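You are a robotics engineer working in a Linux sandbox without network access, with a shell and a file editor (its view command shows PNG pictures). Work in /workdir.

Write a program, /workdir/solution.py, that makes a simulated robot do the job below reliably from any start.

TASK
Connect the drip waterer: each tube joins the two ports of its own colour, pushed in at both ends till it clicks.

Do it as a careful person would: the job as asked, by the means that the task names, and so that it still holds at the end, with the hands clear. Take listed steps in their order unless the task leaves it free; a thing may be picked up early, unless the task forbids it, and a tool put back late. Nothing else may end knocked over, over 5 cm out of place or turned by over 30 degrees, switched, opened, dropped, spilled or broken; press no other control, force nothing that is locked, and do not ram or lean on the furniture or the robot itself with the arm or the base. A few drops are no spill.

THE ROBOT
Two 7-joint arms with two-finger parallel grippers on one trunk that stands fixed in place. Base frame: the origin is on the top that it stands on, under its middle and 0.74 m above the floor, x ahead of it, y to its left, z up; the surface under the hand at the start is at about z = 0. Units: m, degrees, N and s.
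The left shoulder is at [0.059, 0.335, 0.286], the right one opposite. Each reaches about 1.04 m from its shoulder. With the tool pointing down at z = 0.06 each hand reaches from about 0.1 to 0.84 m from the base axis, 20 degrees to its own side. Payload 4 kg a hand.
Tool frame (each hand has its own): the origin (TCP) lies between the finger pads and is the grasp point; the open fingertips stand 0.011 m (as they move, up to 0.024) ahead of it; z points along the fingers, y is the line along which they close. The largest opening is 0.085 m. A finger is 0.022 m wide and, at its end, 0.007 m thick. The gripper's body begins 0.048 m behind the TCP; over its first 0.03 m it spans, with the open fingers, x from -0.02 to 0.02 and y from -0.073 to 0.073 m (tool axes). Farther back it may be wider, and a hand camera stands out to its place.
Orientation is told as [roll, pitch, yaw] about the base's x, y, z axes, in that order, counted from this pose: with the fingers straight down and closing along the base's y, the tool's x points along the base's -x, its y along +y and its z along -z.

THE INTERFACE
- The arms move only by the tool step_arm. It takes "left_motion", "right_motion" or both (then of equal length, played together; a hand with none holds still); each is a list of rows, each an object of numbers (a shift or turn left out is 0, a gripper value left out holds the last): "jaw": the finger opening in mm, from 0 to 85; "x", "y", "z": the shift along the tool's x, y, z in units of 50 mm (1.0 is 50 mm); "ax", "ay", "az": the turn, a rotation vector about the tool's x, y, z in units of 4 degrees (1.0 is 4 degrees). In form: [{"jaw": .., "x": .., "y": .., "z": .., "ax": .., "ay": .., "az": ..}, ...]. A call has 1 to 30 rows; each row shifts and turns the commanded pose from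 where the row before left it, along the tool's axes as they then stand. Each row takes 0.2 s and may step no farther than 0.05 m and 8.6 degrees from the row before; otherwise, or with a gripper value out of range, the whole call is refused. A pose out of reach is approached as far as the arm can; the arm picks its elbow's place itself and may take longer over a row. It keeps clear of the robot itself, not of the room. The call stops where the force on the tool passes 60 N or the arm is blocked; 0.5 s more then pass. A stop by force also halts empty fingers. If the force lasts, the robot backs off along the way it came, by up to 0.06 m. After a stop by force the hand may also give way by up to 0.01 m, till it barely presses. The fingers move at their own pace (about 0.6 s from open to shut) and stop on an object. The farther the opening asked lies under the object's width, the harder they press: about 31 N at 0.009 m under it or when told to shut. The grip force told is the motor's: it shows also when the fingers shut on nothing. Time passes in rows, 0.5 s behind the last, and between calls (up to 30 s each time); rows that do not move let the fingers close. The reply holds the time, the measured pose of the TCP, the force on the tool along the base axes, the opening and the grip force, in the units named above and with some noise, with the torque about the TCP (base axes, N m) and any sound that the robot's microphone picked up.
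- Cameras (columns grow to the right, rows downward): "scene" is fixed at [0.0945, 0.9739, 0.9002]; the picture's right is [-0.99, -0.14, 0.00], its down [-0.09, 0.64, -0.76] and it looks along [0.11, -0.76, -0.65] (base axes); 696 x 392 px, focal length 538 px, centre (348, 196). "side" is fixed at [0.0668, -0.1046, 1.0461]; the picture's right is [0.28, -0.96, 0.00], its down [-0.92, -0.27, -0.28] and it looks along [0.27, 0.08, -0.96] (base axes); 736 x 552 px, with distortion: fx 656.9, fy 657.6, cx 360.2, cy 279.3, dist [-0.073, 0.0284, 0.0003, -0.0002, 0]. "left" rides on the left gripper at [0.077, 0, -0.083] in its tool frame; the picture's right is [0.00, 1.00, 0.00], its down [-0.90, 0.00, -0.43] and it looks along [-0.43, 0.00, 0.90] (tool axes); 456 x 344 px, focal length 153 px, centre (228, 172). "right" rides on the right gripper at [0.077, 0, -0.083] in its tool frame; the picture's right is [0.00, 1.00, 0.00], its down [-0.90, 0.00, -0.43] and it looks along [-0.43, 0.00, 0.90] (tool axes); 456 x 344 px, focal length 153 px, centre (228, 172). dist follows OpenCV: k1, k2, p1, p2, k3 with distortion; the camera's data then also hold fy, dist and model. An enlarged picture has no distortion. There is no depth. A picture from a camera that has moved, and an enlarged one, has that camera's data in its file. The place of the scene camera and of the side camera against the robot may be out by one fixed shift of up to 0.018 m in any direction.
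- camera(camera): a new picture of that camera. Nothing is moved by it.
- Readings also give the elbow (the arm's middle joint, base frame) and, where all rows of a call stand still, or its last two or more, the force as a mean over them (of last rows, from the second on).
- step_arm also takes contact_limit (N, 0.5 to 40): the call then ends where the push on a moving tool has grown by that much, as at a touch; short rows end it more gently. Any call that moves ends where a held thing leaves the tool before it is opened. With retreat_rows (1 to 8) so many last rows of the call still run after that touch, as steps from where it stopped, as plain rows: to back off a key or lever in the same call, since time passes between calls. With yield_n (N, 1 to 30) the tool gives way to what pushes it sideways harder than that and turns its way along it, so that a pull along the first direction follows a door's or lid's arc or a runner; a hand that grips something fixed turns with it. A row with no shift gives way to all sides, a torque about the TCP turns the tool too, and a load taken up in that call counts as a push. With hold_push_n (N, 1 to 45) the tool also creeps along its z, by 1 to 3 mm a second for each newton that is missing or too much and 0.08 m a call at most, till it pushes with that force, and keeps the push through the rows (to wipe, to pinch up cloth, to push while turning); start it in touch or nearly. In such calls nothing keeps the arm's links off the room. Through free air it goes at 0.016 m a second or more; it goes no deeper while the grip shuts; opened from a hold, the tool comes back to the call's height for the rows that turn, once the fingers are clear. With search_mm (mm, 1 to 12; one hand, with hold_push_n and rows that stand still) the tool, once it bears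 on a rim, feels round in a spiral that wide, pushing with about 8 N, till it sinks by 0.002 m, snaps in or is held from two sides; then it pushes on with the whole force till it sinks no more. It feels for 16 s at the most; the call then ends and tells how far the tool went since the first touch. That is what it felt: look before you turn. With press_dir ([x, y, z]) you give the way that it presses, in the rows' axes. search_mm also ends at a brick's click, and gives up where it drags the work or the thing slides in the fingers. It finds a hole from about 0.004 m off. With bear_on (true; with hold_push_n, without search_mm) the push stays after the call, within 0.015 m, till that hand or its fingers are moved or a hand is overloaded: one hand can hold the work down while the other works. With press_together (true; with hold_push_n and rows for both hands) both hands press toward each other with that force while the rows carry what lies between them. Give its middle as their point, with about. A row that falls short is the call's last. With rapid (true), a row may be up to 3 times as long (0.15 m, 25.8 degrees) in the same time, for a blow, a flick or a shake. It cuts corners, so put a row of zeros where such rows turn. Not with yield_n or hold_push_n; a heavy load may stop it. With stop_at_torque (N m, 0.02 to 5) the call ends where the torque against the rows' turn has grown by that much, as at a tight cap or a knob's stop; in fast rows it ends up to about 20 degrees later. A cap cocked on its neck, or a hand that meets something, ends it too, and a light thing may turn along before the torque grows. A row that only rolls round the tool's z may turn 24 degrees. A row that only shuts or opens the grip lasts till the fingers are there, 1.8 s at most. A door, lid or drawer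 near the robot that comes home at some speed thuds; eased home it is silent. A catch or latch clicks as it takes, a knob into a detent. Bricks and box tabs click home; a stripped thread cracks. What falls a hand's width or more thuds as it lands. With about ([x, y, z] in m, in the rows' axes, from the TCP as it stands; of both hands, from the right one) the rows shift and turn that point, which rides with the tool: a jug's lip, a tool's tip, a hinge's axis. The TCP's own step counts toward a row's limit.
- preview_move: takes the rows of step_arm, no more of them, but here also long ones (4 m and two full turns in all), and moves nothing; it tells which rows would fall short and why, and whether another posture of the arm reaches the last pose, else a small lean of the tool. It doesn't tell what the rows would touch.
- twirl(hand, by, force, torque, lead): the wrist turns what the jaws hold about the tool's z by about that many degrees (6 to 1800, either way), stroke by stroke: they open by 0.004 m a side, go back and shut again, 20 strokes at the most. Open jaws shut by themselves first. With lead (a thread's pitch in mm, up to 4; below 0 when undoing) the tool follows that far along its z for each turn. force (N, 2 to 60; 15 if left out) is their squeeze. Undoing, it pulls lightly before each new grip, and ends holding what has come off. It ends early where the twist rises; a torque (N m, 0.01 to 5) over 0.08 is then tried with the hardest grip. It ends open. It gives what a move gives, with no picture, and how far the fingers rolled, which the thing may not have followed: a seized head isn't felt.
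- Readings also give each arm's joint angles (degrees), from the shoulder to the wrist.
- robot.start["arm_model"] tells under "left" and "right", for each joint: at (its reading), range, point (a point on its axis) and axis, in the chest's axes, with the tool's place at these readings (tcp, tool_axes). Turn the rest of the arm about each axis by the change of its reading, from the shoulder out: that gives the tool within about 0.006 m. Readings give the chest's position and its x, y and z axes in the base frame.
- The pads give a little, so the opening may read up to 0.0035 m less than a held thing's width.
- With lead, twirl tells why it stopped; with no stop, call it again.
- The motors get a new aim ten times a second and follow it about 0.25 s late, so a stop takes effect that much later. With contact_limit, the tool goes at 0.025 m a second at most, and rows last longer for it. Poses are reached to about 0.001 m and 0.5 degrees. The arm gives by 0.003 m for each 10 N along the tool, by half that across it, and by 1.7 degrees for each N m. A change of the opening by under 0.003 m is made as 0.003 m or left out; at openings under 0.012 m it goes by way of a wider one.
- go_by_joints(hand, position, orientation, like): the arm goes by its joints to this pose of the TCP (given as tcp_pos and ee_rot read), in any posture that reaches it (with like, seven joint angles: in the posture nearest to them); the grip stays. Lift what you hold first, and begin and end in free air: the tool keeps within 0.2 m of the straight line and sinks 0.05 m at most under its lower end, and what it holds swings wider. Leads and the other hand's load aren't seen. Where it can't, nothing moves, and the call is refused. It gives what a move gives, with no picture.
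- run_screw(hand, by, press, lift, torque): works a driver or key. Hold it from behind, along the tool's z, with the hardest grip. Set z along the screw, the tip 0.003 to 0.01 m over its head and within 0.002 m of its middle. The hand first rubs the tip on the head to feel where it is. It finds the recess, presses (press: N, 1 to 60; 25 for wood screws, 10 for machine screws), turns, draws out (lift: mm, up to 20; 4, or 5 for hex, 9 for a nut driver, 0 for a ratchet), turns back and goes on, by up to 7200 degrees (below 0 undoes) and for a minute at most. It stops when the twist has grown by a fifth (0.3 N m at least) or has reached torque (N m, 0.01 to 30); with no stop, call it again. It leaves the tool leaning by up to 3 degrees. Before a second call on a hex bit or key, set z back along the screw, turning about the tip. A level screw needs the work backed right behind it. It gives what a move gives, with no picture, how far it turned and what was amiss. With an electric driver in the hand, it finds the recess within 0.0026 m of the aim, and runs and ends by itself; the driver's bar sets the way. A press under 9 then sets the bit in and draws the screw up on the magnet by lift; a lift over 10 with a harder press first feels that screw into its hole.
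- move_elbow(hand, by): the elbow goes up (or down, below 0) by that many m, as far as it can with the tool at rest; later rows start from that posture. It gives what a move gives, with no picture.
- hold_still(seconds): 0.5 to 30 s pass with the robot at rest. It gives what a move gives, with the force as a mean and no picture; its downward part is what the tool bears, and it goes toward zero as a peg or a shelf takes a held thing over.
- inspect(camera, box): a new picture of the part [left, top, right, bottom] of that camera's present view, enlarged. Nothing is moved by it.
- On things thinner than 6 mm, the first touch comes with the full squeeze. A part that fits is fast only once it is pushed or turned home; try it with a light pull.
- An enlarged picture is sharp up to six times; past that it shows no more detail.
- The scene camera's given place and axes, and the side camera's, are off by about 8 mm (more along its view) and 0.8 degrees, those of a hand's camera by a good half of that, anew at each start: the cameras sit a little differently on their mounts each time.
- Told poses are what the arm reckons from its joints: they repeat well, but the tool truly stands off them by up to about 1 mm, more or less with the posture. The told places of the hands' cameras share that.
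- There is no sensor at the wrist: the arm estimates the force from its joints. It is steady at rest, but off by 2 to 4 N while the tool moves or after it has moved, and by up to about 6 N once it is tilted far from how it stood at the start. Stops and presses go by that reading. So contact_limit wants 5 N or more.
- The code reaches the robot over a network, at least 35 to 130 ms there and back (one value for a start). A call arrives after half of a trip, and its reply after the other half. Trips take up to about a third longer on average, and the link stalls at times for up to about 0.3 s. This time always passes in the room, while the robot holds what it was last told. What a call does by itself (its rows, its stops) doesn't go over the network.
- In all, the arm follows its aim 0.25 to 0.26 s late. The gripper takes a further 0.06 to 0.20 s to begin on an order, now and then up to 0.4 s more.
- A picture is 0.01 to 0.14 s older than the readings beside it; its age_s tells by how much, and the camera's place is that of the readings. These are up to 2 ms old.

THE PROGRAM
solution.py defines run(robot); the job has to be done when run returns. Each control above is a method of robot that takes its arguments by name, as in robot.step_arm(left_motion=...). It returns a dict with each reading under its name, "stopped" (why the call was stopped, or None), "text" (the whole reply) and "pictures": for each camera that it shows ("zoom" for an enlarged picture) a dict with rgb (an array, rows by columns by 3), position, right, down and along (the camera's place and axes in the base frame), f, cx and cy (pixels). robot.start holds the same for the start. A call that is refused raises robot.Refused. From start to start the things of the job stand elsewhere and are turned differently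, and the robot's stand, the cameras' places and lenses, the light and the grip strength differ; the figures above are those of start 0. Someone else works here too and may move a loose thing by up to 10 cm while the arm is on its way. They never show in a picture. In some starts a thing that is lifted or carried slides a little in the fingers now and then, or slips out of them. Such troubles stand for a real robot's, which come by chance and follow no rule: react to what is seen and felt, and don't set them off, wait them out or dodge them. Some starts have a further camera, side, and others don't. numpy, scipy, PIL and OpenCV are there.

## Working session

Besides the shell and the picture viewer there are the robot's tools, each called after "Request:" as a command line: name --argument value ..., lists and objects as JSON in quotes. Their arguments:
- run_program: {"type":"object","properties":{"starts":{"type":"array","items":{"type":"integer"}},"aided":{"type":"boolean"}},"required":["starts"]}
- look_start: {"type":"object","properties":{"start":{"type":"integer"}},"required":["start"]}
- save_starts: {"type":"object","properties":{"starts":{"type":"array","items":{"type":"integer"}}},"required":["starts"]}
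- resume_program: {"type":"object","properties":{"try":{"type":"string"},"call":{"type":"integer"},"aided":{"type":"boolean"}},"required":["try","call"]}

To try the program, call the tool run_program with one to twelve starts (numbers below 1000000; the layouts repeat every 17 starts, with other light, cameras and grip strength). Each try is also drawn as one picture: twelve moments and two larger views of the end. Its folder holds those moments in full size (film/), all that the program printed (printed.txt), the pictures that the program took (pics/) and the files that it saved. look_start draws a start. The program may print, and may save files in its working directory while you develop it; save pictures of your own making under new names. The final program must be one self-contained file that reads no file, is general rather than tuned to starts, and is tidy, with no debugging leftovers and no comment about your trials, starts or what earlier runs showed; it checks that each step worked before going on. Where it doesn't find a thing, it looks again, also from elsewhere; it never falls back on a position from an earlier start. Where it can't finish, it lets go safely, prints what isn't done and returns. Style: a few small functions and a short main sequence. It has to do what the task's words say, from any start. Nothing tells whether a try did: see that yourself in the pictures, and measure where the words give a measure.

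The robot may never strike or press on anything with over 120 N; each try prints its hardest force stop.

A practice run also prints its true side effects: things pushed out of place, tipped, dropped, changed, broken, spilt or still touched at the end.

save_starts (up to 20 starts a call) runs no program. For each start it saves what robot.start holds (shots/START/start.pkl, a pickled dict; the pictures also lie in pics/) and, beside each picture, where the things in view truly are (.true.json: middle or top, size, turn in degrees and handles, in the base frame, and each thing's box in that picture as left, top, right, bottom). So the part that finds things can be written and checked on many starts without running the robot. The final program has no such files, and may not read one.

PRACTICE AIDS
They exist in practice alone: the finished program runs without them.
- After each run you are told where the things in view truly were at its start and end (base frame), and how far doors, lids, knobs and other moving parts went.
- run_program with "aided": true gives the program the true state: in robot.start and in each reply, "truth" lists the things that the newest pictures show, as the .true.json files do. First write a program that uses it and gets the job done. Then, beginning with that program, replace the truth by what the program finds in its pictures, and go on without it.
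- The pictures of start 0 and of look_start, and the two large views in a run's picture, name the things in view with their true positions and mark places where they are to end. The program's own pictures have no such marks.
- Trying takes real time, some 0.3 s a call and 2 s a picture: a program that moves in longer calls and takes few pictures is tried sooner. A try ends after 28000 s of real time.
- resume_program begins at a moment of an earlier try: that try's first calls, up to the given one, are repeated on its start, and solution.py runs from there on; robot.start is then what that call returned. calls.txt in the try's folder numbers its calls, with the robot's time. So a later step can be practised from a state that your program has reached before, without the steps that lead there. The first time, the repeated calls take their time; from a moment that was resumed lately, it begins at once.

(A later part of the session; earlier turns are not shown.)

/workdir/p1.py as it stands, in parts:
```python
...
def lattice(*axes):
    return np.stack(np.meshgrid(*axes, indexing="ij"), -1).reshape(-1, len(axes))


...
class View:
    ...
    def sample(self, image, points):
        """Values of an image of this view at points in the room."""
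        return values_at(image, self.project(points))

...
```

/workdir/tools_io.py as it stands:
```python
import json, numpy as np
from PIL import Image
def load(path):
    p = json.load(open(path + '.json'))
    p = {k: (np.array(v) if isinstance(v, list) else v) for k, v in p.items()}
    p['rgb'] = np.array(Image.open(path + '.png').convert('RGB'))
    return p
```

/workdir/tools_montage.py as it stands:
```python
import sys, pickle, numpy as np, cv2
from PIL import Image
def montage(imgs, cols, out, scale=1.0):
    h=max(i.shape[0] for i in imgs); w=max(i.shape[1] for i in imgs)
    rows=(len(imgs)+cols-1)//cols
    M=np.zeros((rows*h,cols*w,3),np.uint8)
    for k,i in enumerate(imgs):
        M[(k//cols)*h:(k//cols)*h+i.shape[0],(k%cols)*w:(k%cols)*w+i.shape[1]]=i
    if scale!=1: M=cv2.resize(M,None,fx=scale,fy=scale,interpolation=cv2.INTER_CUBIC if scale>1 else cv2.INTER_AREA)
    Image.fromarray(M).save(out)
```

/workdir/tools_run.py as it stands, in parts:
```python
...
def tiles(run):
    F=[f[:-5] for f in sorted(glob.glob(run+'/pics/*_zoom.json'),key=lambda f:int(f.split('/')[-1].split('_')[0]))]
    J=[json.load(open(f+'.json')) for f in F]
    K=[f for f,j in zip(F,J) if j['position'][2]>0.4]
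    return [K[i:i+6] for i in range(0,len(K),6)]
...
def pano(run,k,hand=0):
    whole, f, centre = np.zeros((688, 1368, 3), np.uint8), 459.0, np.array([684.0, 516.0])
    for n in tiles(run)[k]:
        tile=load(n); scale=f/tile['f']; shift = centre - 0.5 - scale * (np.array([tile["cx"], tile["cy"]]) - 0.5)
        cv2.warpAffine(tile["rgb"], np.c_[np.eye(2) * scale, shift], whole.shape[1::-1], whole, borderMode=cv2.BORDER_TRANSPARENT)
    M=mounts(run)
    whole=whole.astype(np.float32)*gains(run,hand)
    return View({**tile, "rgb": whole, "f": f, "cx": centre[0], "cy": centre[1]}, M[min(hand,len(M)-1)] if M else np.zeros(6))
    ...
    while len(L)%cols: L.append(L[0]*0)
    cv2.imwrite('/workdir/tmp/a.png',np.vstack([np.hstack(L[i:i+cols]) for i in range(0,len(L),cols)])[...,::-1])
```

Request:
run_program --starts '[139,140,141,142,143,144,145,146,147,148,152,155]'

```text
start 139: the program ran to its end; ended at 789 s after 534 calls; force stops 0; side effects: none; picture: runs/040_start139/film.png
truly, at the start (base frame, m): red tube middle [0.218, 0.072, 0.003]; red coupler middle [0.229, 0.352, 0.007], turned -4.0 degrees; red coupler middle [0.207, -0.207, 0.007], turned -4.0 degrees; blue tube middle [0.287, 0.074, 0.003]; blue coupler middle [0.287, 0.323, 0.007], turned -2.0 degrees; blue coupler middle [0.287, -0.175, 0.007], turned -2.0 degrees; green tube middle [0.326, -0.155, 0.004]; green coupler middle [0.319, 0.029, 0.007], turned 8.0 degrees; green coupler middle [0.337, -0.339, 0.007], turned 3.0 degrees; yellow tube middle [0.342, -0.202, 0.006]; yellow coupler middle [0.297, -0.055, 0.008], turned 98.0 degrees; yellow coupler middle [0.381, -0.351, 0.007], turned 11.0 degrees; white tube middle [0.342, 0.243, 0.004]; white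 coupler middle [0.32, 0.386, 0.007], turned 8.0 degrees; white coupler middle [0.364, 0.1, 0.007], turned 7.0 degrees; silver dragon planter middle [0.547, -0.295, 0.077], turned -101.0 degrees
truly, at the end (base frame, m): red tube middle [0.394, 0.133, 0.015]; red coupler middle [0.535, 0.332, 0.036], turned -71.0 degrees; red coupler middle [0.469, -0.055, 0.036], turned 15.0 degrees; blue tube middle [0.405, 0.127, 0.015]; blue coupler middle [0.56, 0.256, 0.036], turned 109.0 degrees; blue coupler middle [0.469, -0.015, 0.036], turned 43.0 degrees; green tube middle [0.386, -0.207, 0.02]; green coupler middle [0.469, -0.095, 0.036], turned 127.0 degrees; green coupler middle [0.465, -0.32, 0.036], turned -99.0 degrees; yellow tube middle [0.395, -0.193, 0.024]; yellow coupler middle [0.469, -0.135, 0.036], turned 127.0 degrees; yellow coupler middle [0.48, -0.242, 0.036], turned -96.0 degrees; white tube middle [0.405, 0.076, 0.027]; white coupler middle [0.489, 0.133, 0.036], turned 154.0 degrees; white coupler middle [0.469, 0.025, 0.036], turned 87.0 degrees
Every tube has clicked home at both ends.

start 140: the program ran to its end; ended at 760 s after 534 calls; force stops 0; side effects: none; picture: runs/040_start140/film.png
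truly, at the start (base frame, m): red tube middle [0.235, -0.008, 0.003]; red coupler middle [0.217, 0.271, 0.007], turned 2.0 degrees; red coupler middle [0.252, -0.287, 0.007], turned 1.0 degrees; blue tube middle [0.395, 0.083, 0.006]; blue coupler middle [0.329, 0.317, 0.008], turned 117.0 degrees; blue coupler middle [0.447, -0.156, 0.008], turned 112.0 degrees; green tube middle [0.347, -0.22, 0.004]; green coupler middle [0.305, -0.041, 0.007], turned 12.0 degrees; green coupler middle [0.391, -0.4, 0.007], turned 12.0 degrees; yellow tube middle [0.412, -0.128, 0.004]; yellow coupler middle [0.417, 0.026, 0.007], turned 1.0 degrees; yellow coupler middle [0.408, -0.282, 0.007], turned -1.0 degrees; white tube middle [0.366, 0.242, 0.004]; white coupler middle [0.384, 0.383, 0.007], turned 0.0 degrees; white coupler middle [0.335, 0.102, 0.007], turned -9.0 degrees; silver dragon planter middle [0.544, -0.293, 0.077], turned -90.0 degrees
truly, at the end (base frame, m): red tube middle [0.337, 0.131, 0.016]; red coupler middle [0.408, 0.351, 0.036], turned -72.0 degrees; red coupler middle [0.469, -0.055, 0.035], turned -10.0 degrees; blue tube middle [0.359, 0.091, 0.022]; blue coupler middle [0.431, 0.274, 0.036], turned -75.0 degrees; blue coupler middle [0.469, -0.015, 0.036], turned 29.0 degrees; green tube middle [0.391, -0.216, 0.027]; green coupler middle [0.469, -0.095, 0.036], turned -128.0 degrees; green coupler middle [0.468, -0.333, 0.036], turned -91.0 degrees; yellow tube middle [0.396, -0.185, 0.019]; yellow coupler middle [0.469, -0.135, 0.036], turned -87.0 degrees; yellow coupler middle [0.468, -0.252, 0.036], turned 87.0 degrees; white tube middle [0.378, 0.08, 0.027]; white coupler middle [0.428, 0.151, 0.036], turned -94.0 degrees; white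 coupler middle [0.469, 0.025, 0.036], turned 84.0 degrees
Setback: the fingers met something on their way down
Every tube has clicked home at both ends.

start 141: the program ran to its end; ended at 784 s after 510 calls; force stops 0; side effects: none; picture: runs/040_start141/film.png
truly, at the start (base frame, m): red tube middle [0.205, -0.037, 0.003]; red coupler middle [0.195, 0.243, 0.007], turned 0.0 degrees; red coupler middle [0.215, -0.316, 0.007], turned 0.0 degrees; blue tube middle [0.296, -0.095, 0.003]; blue coupler middle [0.317, 0.154, 0.007], turned -7.0 degrees; blue coupler middle [0.275, -0.344, 0.007], turned -7.0 degrees; green tube middle [0.418, -0.192, 0.004]; green coupler middle [0.428, -0.007, 0.007], turned -4.0 degrees; green coupler middle [0.41, -0.376, 0.007], turned -4.0 degrees; yellow tube middle [0.344, -0.208, 0.004]; yellow coupler middle [0.359, -0.055, 0.007], turned -7.0 degrees; yellow coupler middle [0.328, -0.362, 0.007], turned -7.0 degrees; white tube middle [0.404, 0.254, 0.004]; white coupler middle [0.372, 0.395, 0.007], turned 11.0 degrees; white coupler middle [0.434, 0.113, 0.007], turned 11.0 degrees; silver dragon planter middle [0.536, -0.286, 0.077], turned -105.0 degrees
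truly, at the end (base frame, m): red tube middle [0.345, 0.144, 0.017]; red coupler middle [0.419, 0.352, 0.036], turned 92.0 degrees; red coupler middle [0.469, -0.055, 0.036], turned -13.0 degrees; blue tube middle [0.337, 0.112, 0.013]; blue coupler middle [0.414, 0.272, 0.036], turned -95.0 degrees; blue coupler middle [0.469, -0.015, 0.036], turned 96.0 degrees; green tube middle [0.377, -0.197, 0.018]; green coupler middle [0.469, -0.095, 0.036], turned -94.0 degrees; green coupler middle [0.453, -0.306, 0.036], turned -103.0 degrees; yellow tube middle [0.391, -0.184, 0.023]; yellow coupler middle [0.47, -0.135, 0.036], turned -119.0 degrees; yellow coupler middle [0.473, -0.228, 0.036], turned -93.0 degrees; white tube middle [0.404, 0.083, 0.025]; white coupler middle [0.485, 0.146, 0.036], turned -104.0 degrees; white coupler middle [0.469, 0.025, 0.036], turned -5.0 degrees
Every tube has clicked home at both ends.

start 142: the program ran to its end; ended at 792 s after 544 calls; force stops 0; side effects: none; picture: runs/040_start142/film.png
truly, at the start (base frame, m): red tube middle [0.193, 0.015, 0.003]; red coupler middle [0.201, 0.294, 0.007], turned -4.0 degrees; red coupler middle [0.185, -0.264, 0.007], turned -4.0 degrees; blue tube middle [0.293, 0.112, 0.003]; blue coupler middle [0.328, 0.359, 0.007], turned -10.0 degrees; blue coupler middle [0.257, -0.135, 0.007], turned -10.0 degrees; green tube middle [0.332, -0.193, 0.004]; green coupler middle [0.338, -0.008, 0.007], turned -3.0 degrees; green coupler middle [0.326, -0.377, 0.007], turned -3.0 degrees; yellow tube middle [0.437, -0.133, 0.004]; yellow coupler middle [0.422, 0.021, 0.007], turned 4.0 degrees; yellow coupler middle [0.452, -0.286, 0.007], turned 4.0 degrees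; white tube middle [0.405, 0.074, 0.004]; white coupler middle [0.41, 0.218, 0.007], turned -3.0 degrees; white coupler middle [0.399, -0.07, 0.007], turned -4.0 degrees; water canister middle [0.573, 0.144, 0.083], turned -94.0 degrees
truly, at the end (base frame, m): red tube middle [0.372, 0.146, 0.018]; red coupler middle [0.482, 0.35, 0.036], turned -98.0 degrees; red coupler middle [0.469, -0.055, 0.036], turned 58.0 degrees; blue tube middle [0.368, 0.122, 0.014]; blue coupler middle [0.488, 0.27, 0.036], turned 96.0 degrees; blue coupler middle [0.469, -0.015, 0.036], turned 81.0 degrees; green tube middle [0.389, -0.214, 0.025]; green coupler middle [0.469, -0.095, 0.036], turned -137.0 degrees; green coupler middle [0.468, -0.324, 0.036], turned -90.0 degrees; yellow tube middle [0.39, -0.197, 0.02]; yellow coupler middle [0.469, -0.135, 0.036], turned -102.0 degrees; yellow coupler middle [0.467, -0.244, 0.036], turned -89.0 degrees; white tube middle [0.387, 0.08, 0.028]; white coupler middle [0.448, 0.152, 0.036], turned 88.0 degrees; white coupler middle [0.469, 0.025, 0.036], turned 89.0 degrees
Setback: the red coupler did not click home
Every tube has clicked home at both ends.

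start 143: the program ran to its end; ended at 944 s after 622 calls; force stops 0; side effects: none; picture: runs/040_start143/film.png
truly, at the start (base frame, m): red tube middle [0.19, 0.05, 0.003]; red coupler middle [0.142, 0.326, 0.007], turned 8.0 degrees; red coupler middle [0.238, -0.225, 0.007], turned 8.0 degrees; blue tube middle [0.366, 0.148, 0.003]; blue coupler middle [0.424, 0.391, 0.007], turned -15.0 degrees; blue coupler middle [0.308, -0.095, 0.007], turned -16.0 degrees; green tube middle [0.425, -0.081, 0.004]; green coupler middle [0.418, 0.103, 0.007], turned 1.0 degrees; green coupler middle [0.433, -0.265, 0.007], turned 1.0 degrees; yellow tube middle [0.387, -0.214, 0.004]; yellow coupler middle [0.386, -0.059, 0.007], turned -1.0 degrees; yellow coupler middle [0.388, -0.368, 0.007], turned -1.0 degrees; white tube middle [0.309, 0.151, 0.004]; white coupler middle [0.313, 0.296, 0.007], turned -3.0 degrees; white coupler middle [0.305, 0.007, 0.007], turned -3.0 degrees; water canister middle [0.57, 0.152, 0.083], turned -88.0 degrees
truly, at the end (base frame, m): red tube middle [0.371, 0.14, 0.018]; red coupler middle [0.48, 0.35, 0.036], turned -77.0 degrees; red coupler middle [0.469, -0.055, 0.036], turned 61.0 degrees; blue tube middle [0.371, 0.126, 0.015]; blue coupler middle [0.496, 0.272, 0.036], turned 102.0 degrees; blue coupler middle [0.469, -0.015, 0.036], turned 74.0 degrees; green tube middle [0.42, -0.203, 0.018]; green coupler middle [0.469, -0.095, 0.036], turned -95.0 degrees; green coupler middle [0.537, -0.284, 0.036], turned -94.0 degrees; yellow tube middle [0.436, -0.192, 0.022]; yellow coupler middle [0.469, -0.135, 0.036], turned 176.0 degrees; yellow coupler middle [0.546, -0.204, 0.036], turned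 87.0 degrees; white tube middle [0.385, 0.075, 0.027]; white coupler middle [0.444, 0.148, 0.036], turned -87.0 degrees; white coupler middle [0.469, 0.025, 0.036], turned 86.0 degrees
Setback: the fingers met something on their way down
Every tube has clicked home at both ends.

start 144: the program ran to its end; ended at 877 s after 574 calls; force stops 0; side effects: none; picture: runs/040_start144/film.png
truly, at the start (base frame, m): red tube middle [0.278, 0.136, 0.003]; red coupler middle [0.225, 0.41, 0.007], turned 12.0 degrees; red coupler middle [0.295, -0.142, 0.007], turned -8.0 degrees; blue tube middle [0.262, -0.067, 0.003]; blue coupler middle [0.262, 0.182, 0.007], turned -2.0 degrees; blue coupler middle [0.262, -0.317, 0.007], turned -2.0 degrees; green tube middle [0.381, -0.145, 0.004]; green coupler middle [0.318, 0.028, 0.007], turned 21.0 degrees; green coupler middle [0.445, -0.318, 0.007], turned 22.0 degrees; yellow tube middle [0.365, -0.189, 0.006]; yellow coupler middle [0.408, -0.041, 0.008], turned 68.0 degrees; yellow coupler middle [0.348, -0.342, 0.007], turned -7.0 degrees; white tube middle [0.395, 0.089, 0.004]; white coupler middle [0.36, 0.23, 0.007], turned 9.0 degrees; white coupler middle [0.43, -0.051, 0.007], turned 7.0 degrees; water canister middle [0.601, 0.134, 0.083], turned -94.0 degrees
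truly, at the end (base frame, m): red tube middle [0.368, 0.128, 0.015]; red coupler middle [0.482, 0.341, 0.036], turned -67.0 degrees; red coupler middle [0.469, -0.055, 0.036], turned -88.0 degrees; blue tube middle [0.38, 0.123, 0.015]; blue coupler middle [0.514, 0.268, 0.036], turned 115.0 degrees; blue coupler middle [0.469, -0.015, 0.036], turned 91.0 degrees; green tube middle [0.404, -0.214, 0.021]; green coupler middle [0.469, -0.095, 0.036], turned -171.0 degrees; green coupler middle [0.497, -0.322, 0.036], turned -93.0 degrees; yellow tube middle [0.408, -0.201, 0.024]; yellow coupler middle [0.469, -0.135, 0.036], turned 177.0 degrees; yellow coupler middle [0.502, -0.242, 0.036], turned -87.0 degrees; white tube middle [0.399, 0.08, 0.024]; white coupler middle [0.475, 0.142, 0.036], turned -99.0 degrees; white coupler middle [0.469, 0.025, 0.035], turned 7.0 degrees
Every tube has clicked home at both ends.

start 145: the program ran to its end; ended at 724 s after 500 calls; force stops 0; side effects: none; picture: runs/040_start145/film.png
truly, at the start (base frame, m): red tube middle [0.226, -0.047, 0.003]; red coupler middle [0.248, 0.232, 0.007], turned -6.0 degrees; red coupler middle [0.205, -0.325, 0.007], turned -7.0 degrees; blue tube middle [0.277, 0.1, 0.003]; blue coupler middle [0.291, 0.349, 0.007], turned -5.0 degrees; blue coupler middle [0.263, -0.149, 0.007], turned -5.0 degrees; green tube middle [0.33, -0.212, 0.004]; green coupler middle [0.295, -0.03, 0.007], turned 9.0 degrees; green coupler middle [0.365, -0.393, 0.007], turned 9.0 degrees; yellow tube middle [0.454, -0.271, 0.004]; yellow coupler middle [0.433, -0.118, 0.007], turned 7.0 degrees; yellow coupler middle [0.476, -0.424, 0.007], turned 7.0 degrees; white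 tube middle [0.405, 0.166, 0.004]; white coupler middle [0.429, 0.309, 0.007], turned -10.0 degrees; white coupler middle [0.382, 0.024, 0.007], turned -11.0 degrees; water canister middle [0.602, 0.148, 0.083], turned -85.0 degrees
truly, at the end (base frame, m): red tube middle [0.359, 0.123, 0.015]; red coupler middle [0.467, 0.336, 0.036], turned -67.0 degrees; red coupler middle [0.469, -0.055, 0.036], turned -40.0 degrees; blue tube middle [0.373, 0.107, 0.015]; blue coupler middle [0.498, 0.263, 0.036], turned 113.0 degrees; blue coupler middle [0.469, -0.015, 0.036], turned -17.0 degrees; green tube middle [0.388, -0.206, 0.02]; green coupler middle [0.47, -0.095, 0.036], turned -167.0 degrees; green coupler middle [0.471, -0.316, 0.036], turned -99.0 degrees; yellow tube middle [0.398, -0.193, 0.024]; yellow coupler middle [0.469, -0.135, 0.036], turned -148.0 degrees; yellow coupler middle [0.485, -0.237, 0.036], turned -97.0 degrees; white tube middle [0.399, 0.073, 0.026]; white coupler middle [0.477, 0.136, 0.036], turned -175.0 degrees; white coupler middle [0.469, 0.025, 0.036], turned 31.0 degrees
Every tube has clicked home at both ends.

start 146: the program ran to its end; ended at 788 s after 507 calls; force stops 0; side effects: none; picture: runs/040_start146/film.png
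truly, at the start (base frame, m): red tube middle [0.254, 0.119, 0.003]; red coupler middle [0.245, 0.399, 0.007], turned 0.0 degrees; red coupler middle [0.263, -0.16, 0.007], turned 0.0 degrees; blue tube middle [0.293, 0.045, 0.003]; blue coupler middle [0.29, 0.294, 0.007], turned -1.0 degrees; blue coupler middle [0.295, -0.205, 0.007], turned -2.0 degrees; green tube middle [0.374, -0.111, 0.004]; green coupler middle [0.43, 0.065, 0.007], turned -19.0 degrees; green coupler middle [0.318, -0.287, 0.007], turned -20.0 degrees; yellow tube middle [0.386, -0.242, 0.004]; yellow coupler middle [0.364, -0.089, 0.008], turned 97.0 degrees; yellow coupler middle [0.407, -0.395, 0.007], turned 6.0 degrees; white tube middle [0.364, 0.156, 0.004]; white coupler middle [0.348, 0.299, 0.007], turned 5.0 degrees; white coupler middle [0.378, 0.012, 0.007], turned 5.0 degrees; water canister middle [0.597, 0.129, 0.083], turned -103.0 degrees
truly, at the end (base frame, m): red tube middle [0.371, 0.149, 0.018]; red coupler middle [0.471, 0.361, 0.036], turned -84.0 degrees; red coupler middle [0.469, -0.055, 0.036], turned 8.0 degrees; blue tube middle [0.364, 0.132, 0.014]; blue coupler middle [0.476, 0.281, 0.036], turned 100.0 degrees; blue coupler middle [0.469, -0.015, 0.036], turned -155.0 degrees; green tube middle [0.41, -0.212, 0.022]; green coupler middle [0.469, -0.095, 0.036], turned 6.0 degrees; green coupler middle [0.513, -0.311, 0.036], turned -87.0 degrees; yellow tube middle [0.415, -0.2, 0.021]; yellow coupler middle [0.469, -0.135, 0.036], turned -94.0 degrees; yellow coupler middle [0.511, -0.231, 0.036], turned -82.0 degrees; white tube middle [0.401, 0.092, 0.026]; white coupler middle [0.474, 0.157, 0.036], turned -103.0 degrees; white coupler middle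 [0.469, 0.025, 0.036], turned 31.0 degrees
Every tube has clicked home at both ends.

start 147: the program ran to its end; ended at 898 s after 598 calls; force stops 0; side effects: none; picture: runs/040_start147/film.png
truly, at the start (base frame, m): red tube middle [0.209, 0.078, 0.003]; red coupler middle [0.182, 0.356, 0.007], turned 4.0 degrees; red coupler middle [0.236, -0.2, 0.007], turned 3.0 degrees; blue tube middle [0.371, 0.011, 0.003]; blue coupler middle [0.327, 0.257, 0.007], turned 8.0 degrees; blue coupler middle [0.415, -0.234, 0.007], turned 8.0 degrees; green tube middle [0.43, -0.236, 0.004]; green coupler middle [0.409, -0.053, 0.007], turned 5.0 degrees; green coupler middle [0.451, -0.42, 0.007], turned 5.0 degrees; yellow tube middle [0.46, -0.077, 0.004]; yellow coupler middle [0.438, 0.076, 0.007], turned 7.0 degrees; yellow coupler middle [0.482, -0.23, 0.007], turned 7.0 degrees; white tube middle [0.364, 0.243, 0.004]; white coupler middle [0.353, 0.387, 0.007], turned 3.0 degrees; white coupler middle [0.374, 0.099, 0.007], turned 3.0 degrees; water canister middle [0.624, 0.156, 0.083], turned -87.0 degrees
truly, at the end (base frame, m): red tube middle [0.369, 0.148, 0.017]; red coupler middle [0.469, 0.353, 0.036], turned -89.0 degrees; red coupler middle [0.469, -0.055, 0.036], turned -10.0 degrees; blue tube middle [0.36, 0.13, 0.013]; blue coupler middle [0.469, 0.273, 0.036], turned -91.0 degrees; blue coupler middle [0.469, -0.015, 0.036], turned -4.0 degrees; green tube middle [0.403, -0.211, 0.026]; green coupler middle [0.469, -0.095, 0.036], turned -86.0 degrees; green coupler middle [0.502, -0.312, 0.036], turned -95.0 degrees; yellow tube middle [0.413, -0.195, 0.02]; yellow coupler middle [0.47, -0.135, 0.036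], turned -85.0 degrees; yellow coupler middle [0.511, -0.233, 0.036], turned 83.0 degrees; white tube middle [0.41, 0.087, 0.027]; white coupler middle [0.498, 0.149, 0.036], turned -51.0 degrees; white coupler middle [0.469, 0.025, 0.036], turned 90.0 degrees
Every tube has clicked home at both ends.

start 148: the program ran to its end; ended at 1123 s after 775 calls; force stops 0; side effects: none; picture: runs/040_start148/film.png
truly, at the start (base frame, m): red tube middle [0.249, 0.138, 0.004]; red coupler middle [0.246, 0.416, 0.007], turned 4.0 degrees; red coupler middle [0.261, -0.138, 0.007], turned 30.0 degrees; blue tube middle [0.252, -0.029, 0.003]; blue coupler middle [0.287, 0.213, 0.007], turned 1.0 degrees; blue coupler middle [0.215, -0.27, 0.007], turned -2.0 degrees; green tube middle [0.376, -0.071, 0.004]; green coupler middle [0.338, 0.109, 0.007], turned 8.0 degrees; green coupler middle [0.417, -0.251, 0.007], turned 10.0 degrees; yellow tube middle [0.341, -0.188, 0.004]; yellow coupler middle [0.276, -0.05, 0.007], turned 31.0 degrees; yellow coupler middle [0.375, -0.338, 0.007], turned 3.0 degrees; white tube middle [0.373, 0.227, 0.004]; white coupler middle [0.349, 0.37, 0.007], turned 8.0 degrees; white coupler middle [0.396, 0.085, 0.007], turned 8.0 degrees; water canister middle [0.578, 0.129, 0.083], turned -103.0 degrees
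truly, at the end (base frame, m): red tube middle [0.381, 0.153, 0.019]; red coupler middle [0.49, 0.36, 0.036], turned -88.0 degrees; red coupler middle [0.469, -0.055, 0.036], turned 36.0 degrees; blue tube middle [0.373, 0.134, 0.014]; blue coupler middle [0.494, 0.28, 0.036], turned 95.0 degrees; blue coupler middle [0.469, -0.015, 0.036], turned 54.0 degrees; green tube middle [0.405, -0.212, 0.024]; green coupler middle [0.469, -0.095, 0.036], turned 90.0 degrees; green coupler middle [0.496, -0.326, 0.036], turned 88.0 degrees; yellow tube middle [0.405, -0.207, 0.029]; yellow coupler middle [0.469, -0.135, 0.036], turned 133.0 degrees; yellow coupler middle [0.497, -0.246, 0.036], turned -88.0 degrees; white tube middle [0.392, 0.093, 0.025]; white coupler middle [0.455, 0.158, 0.036], turned -105.0 degrees; white coupler middle [0.469, 0.025, 0.036], turned 89.0 degrees
Setback: the fingers met something on their way down
Setback: the fingers met something on their way down
Every tube has clicked home at both ends.

start 152: the program ran to its end; ended at 927 s after 585 calls; force stops 0; side effects: none; picture: runs/040_start152/film.png
truly, at the start (base frame, m): red tube middle [0.241, 0.073, 0.003]; red coupler middle [0.268, 0.351, 0.007], turned -8.0 degrees; red coupler middle [0.194, -0.202, 0.007], turned -8.0 degrees; blue tube middle [0.239, -0.018, 0.006]; blue coupler middle [0.213, 0.23, 0.007], turned 110.0 degrees; blue coupler middle [0.272, -0.264, 0.007], turned 4.0 degrees; green tube middle [0.369, -0.248, 0.004]; green coupler middle [0.333, -0.067, 0.007], turned 10.0 degrees; green coupler middle [0.405, -0.429, 0.007], turned 10.0 degrees; yellow tube middle [0.439, -0.145, 0.004]; yellow coupler middle [0.451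, 0.009, 0.007], turned -6.0 degrees; yellow coupler middle [0.426, -0.299, 0.007], turned -6.0 degrees; white tube middle [0.241, 0.11, 0.006]; white coupler middle [0.309, 0.237, 0.007], turned 131.0 degrees; white coupler middle [0.177, -0.018, 0.007], turned -23.0 degrees; water canister middle [0.555, 0.14, 0.083], turned -94.0 degrees
truly, at the end (base frame, m): red tube middle [0.424, 0.163, 0.014]; red coupler middle [0.553, 0.375, 0.036], turned -77.0 degrees; red coupler middle [0.469, -0.055, 0.036], turned 28.0 degrees; blue tube middle [0.416, 0.137, 0.03]; blue coupler middle [0.564, 0.296, 0.036], turned 96.0 degrees; blue coupler middle [0.469, -0.015, 0.036], turned 1.0 degrees; green tube middle [0.47, -0.214, 0.028]; green coupler middle [0.47, -0.095, 0.036], turned 144.0 degrees; green coupler middle [0.607, -0.272, 0.036], turned -61.0 degrees; yellow tube middle [0.457, -0.206, 0.021]; yellow coupler middle [0.469, -0.135, 0.036], turned -149.0 degrees; yellow coupler middle [0.57, -0.201, 0.036], turned -58.0 degrees; white tube middle [0.379, 0.08, 0.027]; white coupler middle [0.43, 0.15, 0.036], turned -95.0 degrees; white coupler middle [0.469, 0.025, 0.036], turned 95.0 degrees
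Every tube has clicked home at both ends.

start 155: the program ran to its end; ended at 1215 s after 843 calls; force stops 0; side effects: none; picture: runs/040_start155/film.png
truly, at the start (base frame, m): red tube middle [0.286, 0.124, 0.003]; red coupler middle [0.341, 0.398, 0.007], turned -13.0 degrees; red coupler middle [0.231, -0.15, 0.007], turned -13.0 degrees; blue tube middle [0.414, -0.04, 0.003]; blue coupler middle [0.418, 0.209, 0.007], turned -3.0 degrees; blue coupler middle [0.409, -0.29, 0.007], turned -3.0 degrees; green tube middle [0.443, -0.046, 0.004]; green coupler middle [0.43, 0.138, 0.007], turned 3.0 degrees; green coupler middle [0.457, -0.23, 0.007], turned 3.0 degrees; yellow tube middle [0.378, -0.216, 0.004]; yellow coupler middle [0.375, -0.061, 0.007], turned 0.0 degrees; yellow coupler middle [0.382, -0.37, 0.007], turned 0.0 degrees; white tube middle [0.383, 0.171, 0.004]; white coupler middle [0.379, 0.315, 0.007], turned 0.0 degrees; white coupler middle [0.386, 0.027, 0.007], turned 0.0 degrees; water canister middle [0.607, 0.143, 0.083], turned -97.0 degrees
truly, at the end (base frame, m): red tube middle [0.364, 0.146, 0.017]; red coupler middle [0.461, 0.355, 0.036], turned -108.0 degrees; red coupler middle [0.469, -0.055, 0.036], turned -3.0 degrees; blue tube middle [0.357, 0.128, 0.014]; blue coupler middle [0.465, 0.275, 0.036], turned -84.0 degrees; blue coupler middle [0.469, -0.015, 0.036], turned -3.0 degrees; green tube middle [0.434, -0.216, 0.025]; green coupler middle [0.47, -0.095, 0.036], turned 94.0 degrees; green coupler middle [0.552, -0.307, 0.036], turned -88.0 degrees; yellow tube middle [0.437, -0.205, 0.027]; yellow coupler middle [0.469, -0.135, 0.036], turned 144.0 degrees; yellow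 coupler middle [0.549, -0.227, 0.036], turned -80.0 degrees; white tube middle [0.404, 0.091, 0.027]; white coupler middle [0.482, 0.158, 0.036], turned -98.0 degrees; white coupler middle [0.469, 0.025, 0.036], turned -61.0 degrees
Setback: the fingers met something on their way down
Setback: the fingers met something on their way down
Setback: the tube does not lie as it seemed to
Setback: the coupler does not lie as it seemed to
Setback: the fingers met something on their way down
Every tube has clicked home at both ends.
```

```bash
cd /workdir; python - <<'EOF'
import glob
from tools_montage import *
print(Image.open('runs/040_start155/film.png').size, [ (f,Image.open(f).size) for f in sorted(glob.glob('runs/040_start155/film/*'))[-1:]])
EOF
```

```text
(1280, 1000) [('runs/040_start155/film/11_1215s.png', (640, 400))]
```

View /workdir/runs/040_start155/film.png

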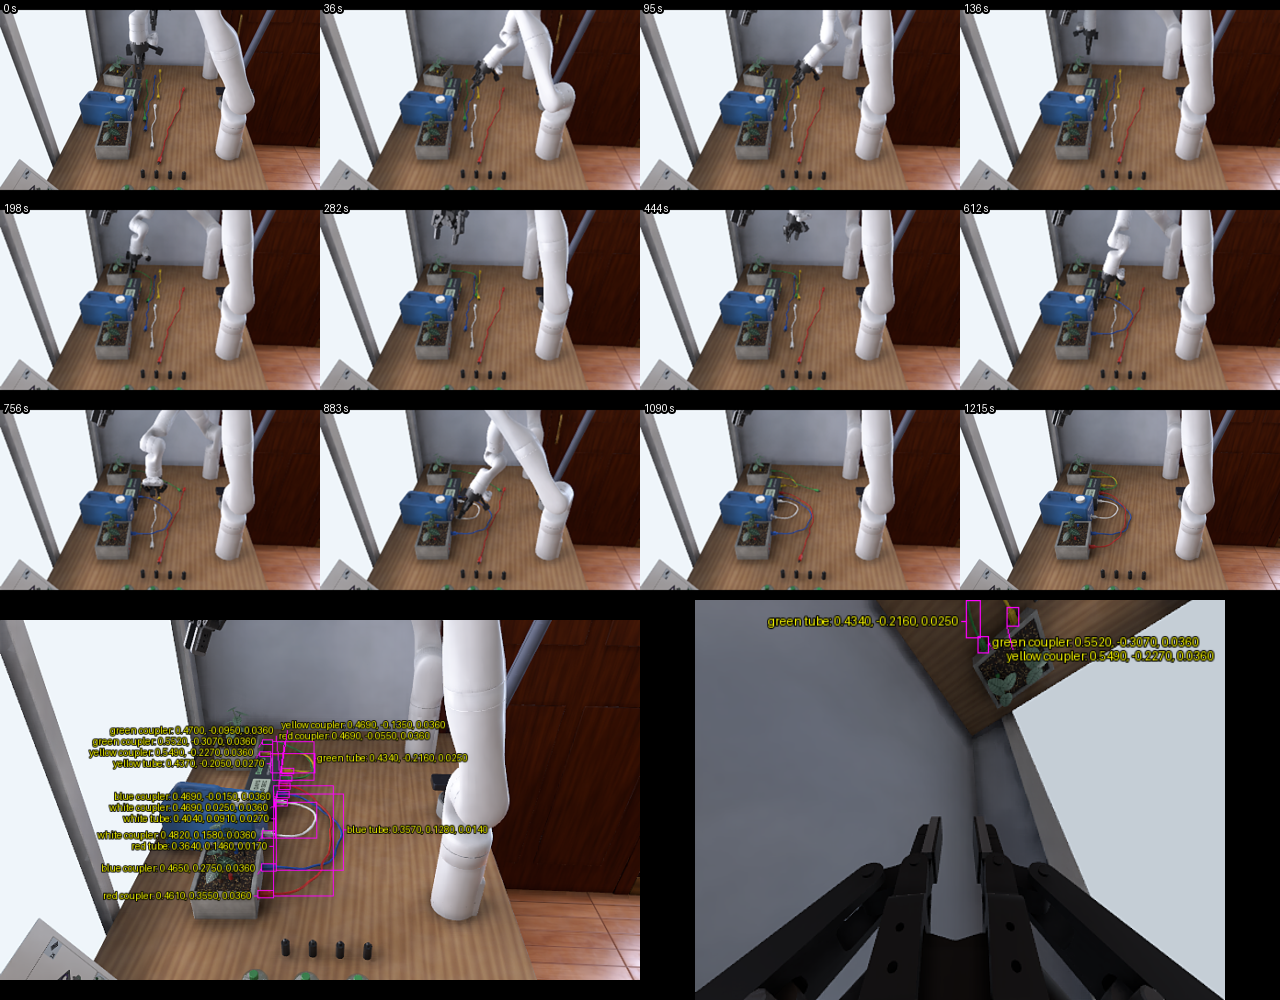

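```bash
cd /workdir; cat > t_ends.py <<'EOF'
from tools_run import *
L=[]
for run in sorted(glob.glob(f'runs/{sys.argv[1]}_*')):
    v=pano(run,len(tiles(run))-1); res=0.0017
    g=lattice(np.arange(0.66,0.28,-res),np.arange(0.42,-0.40,-res),[0.03]); n=len(np.arange(0.66,0.28,-res))
    im=v.sample(v.rgb,g).reshape(n,-1,3).clip(0,255); im=(255*(im/255)**0.75).astype(np.uint8).copy()
    cv2.putText(im,run.split('start')[1],(3,n-6),0,0.5,(255,255,0),1); L.append(im)
while len(L)%3: L.append(L[0]*0)
cv2.imwrite('tmp/a.png',np.vstack([np.hstack(L[i:i+3]) for i in range(0,len(L),3)])[...,::-1])
EOF
python t_ends.py 040
```

```text
(no output)
```

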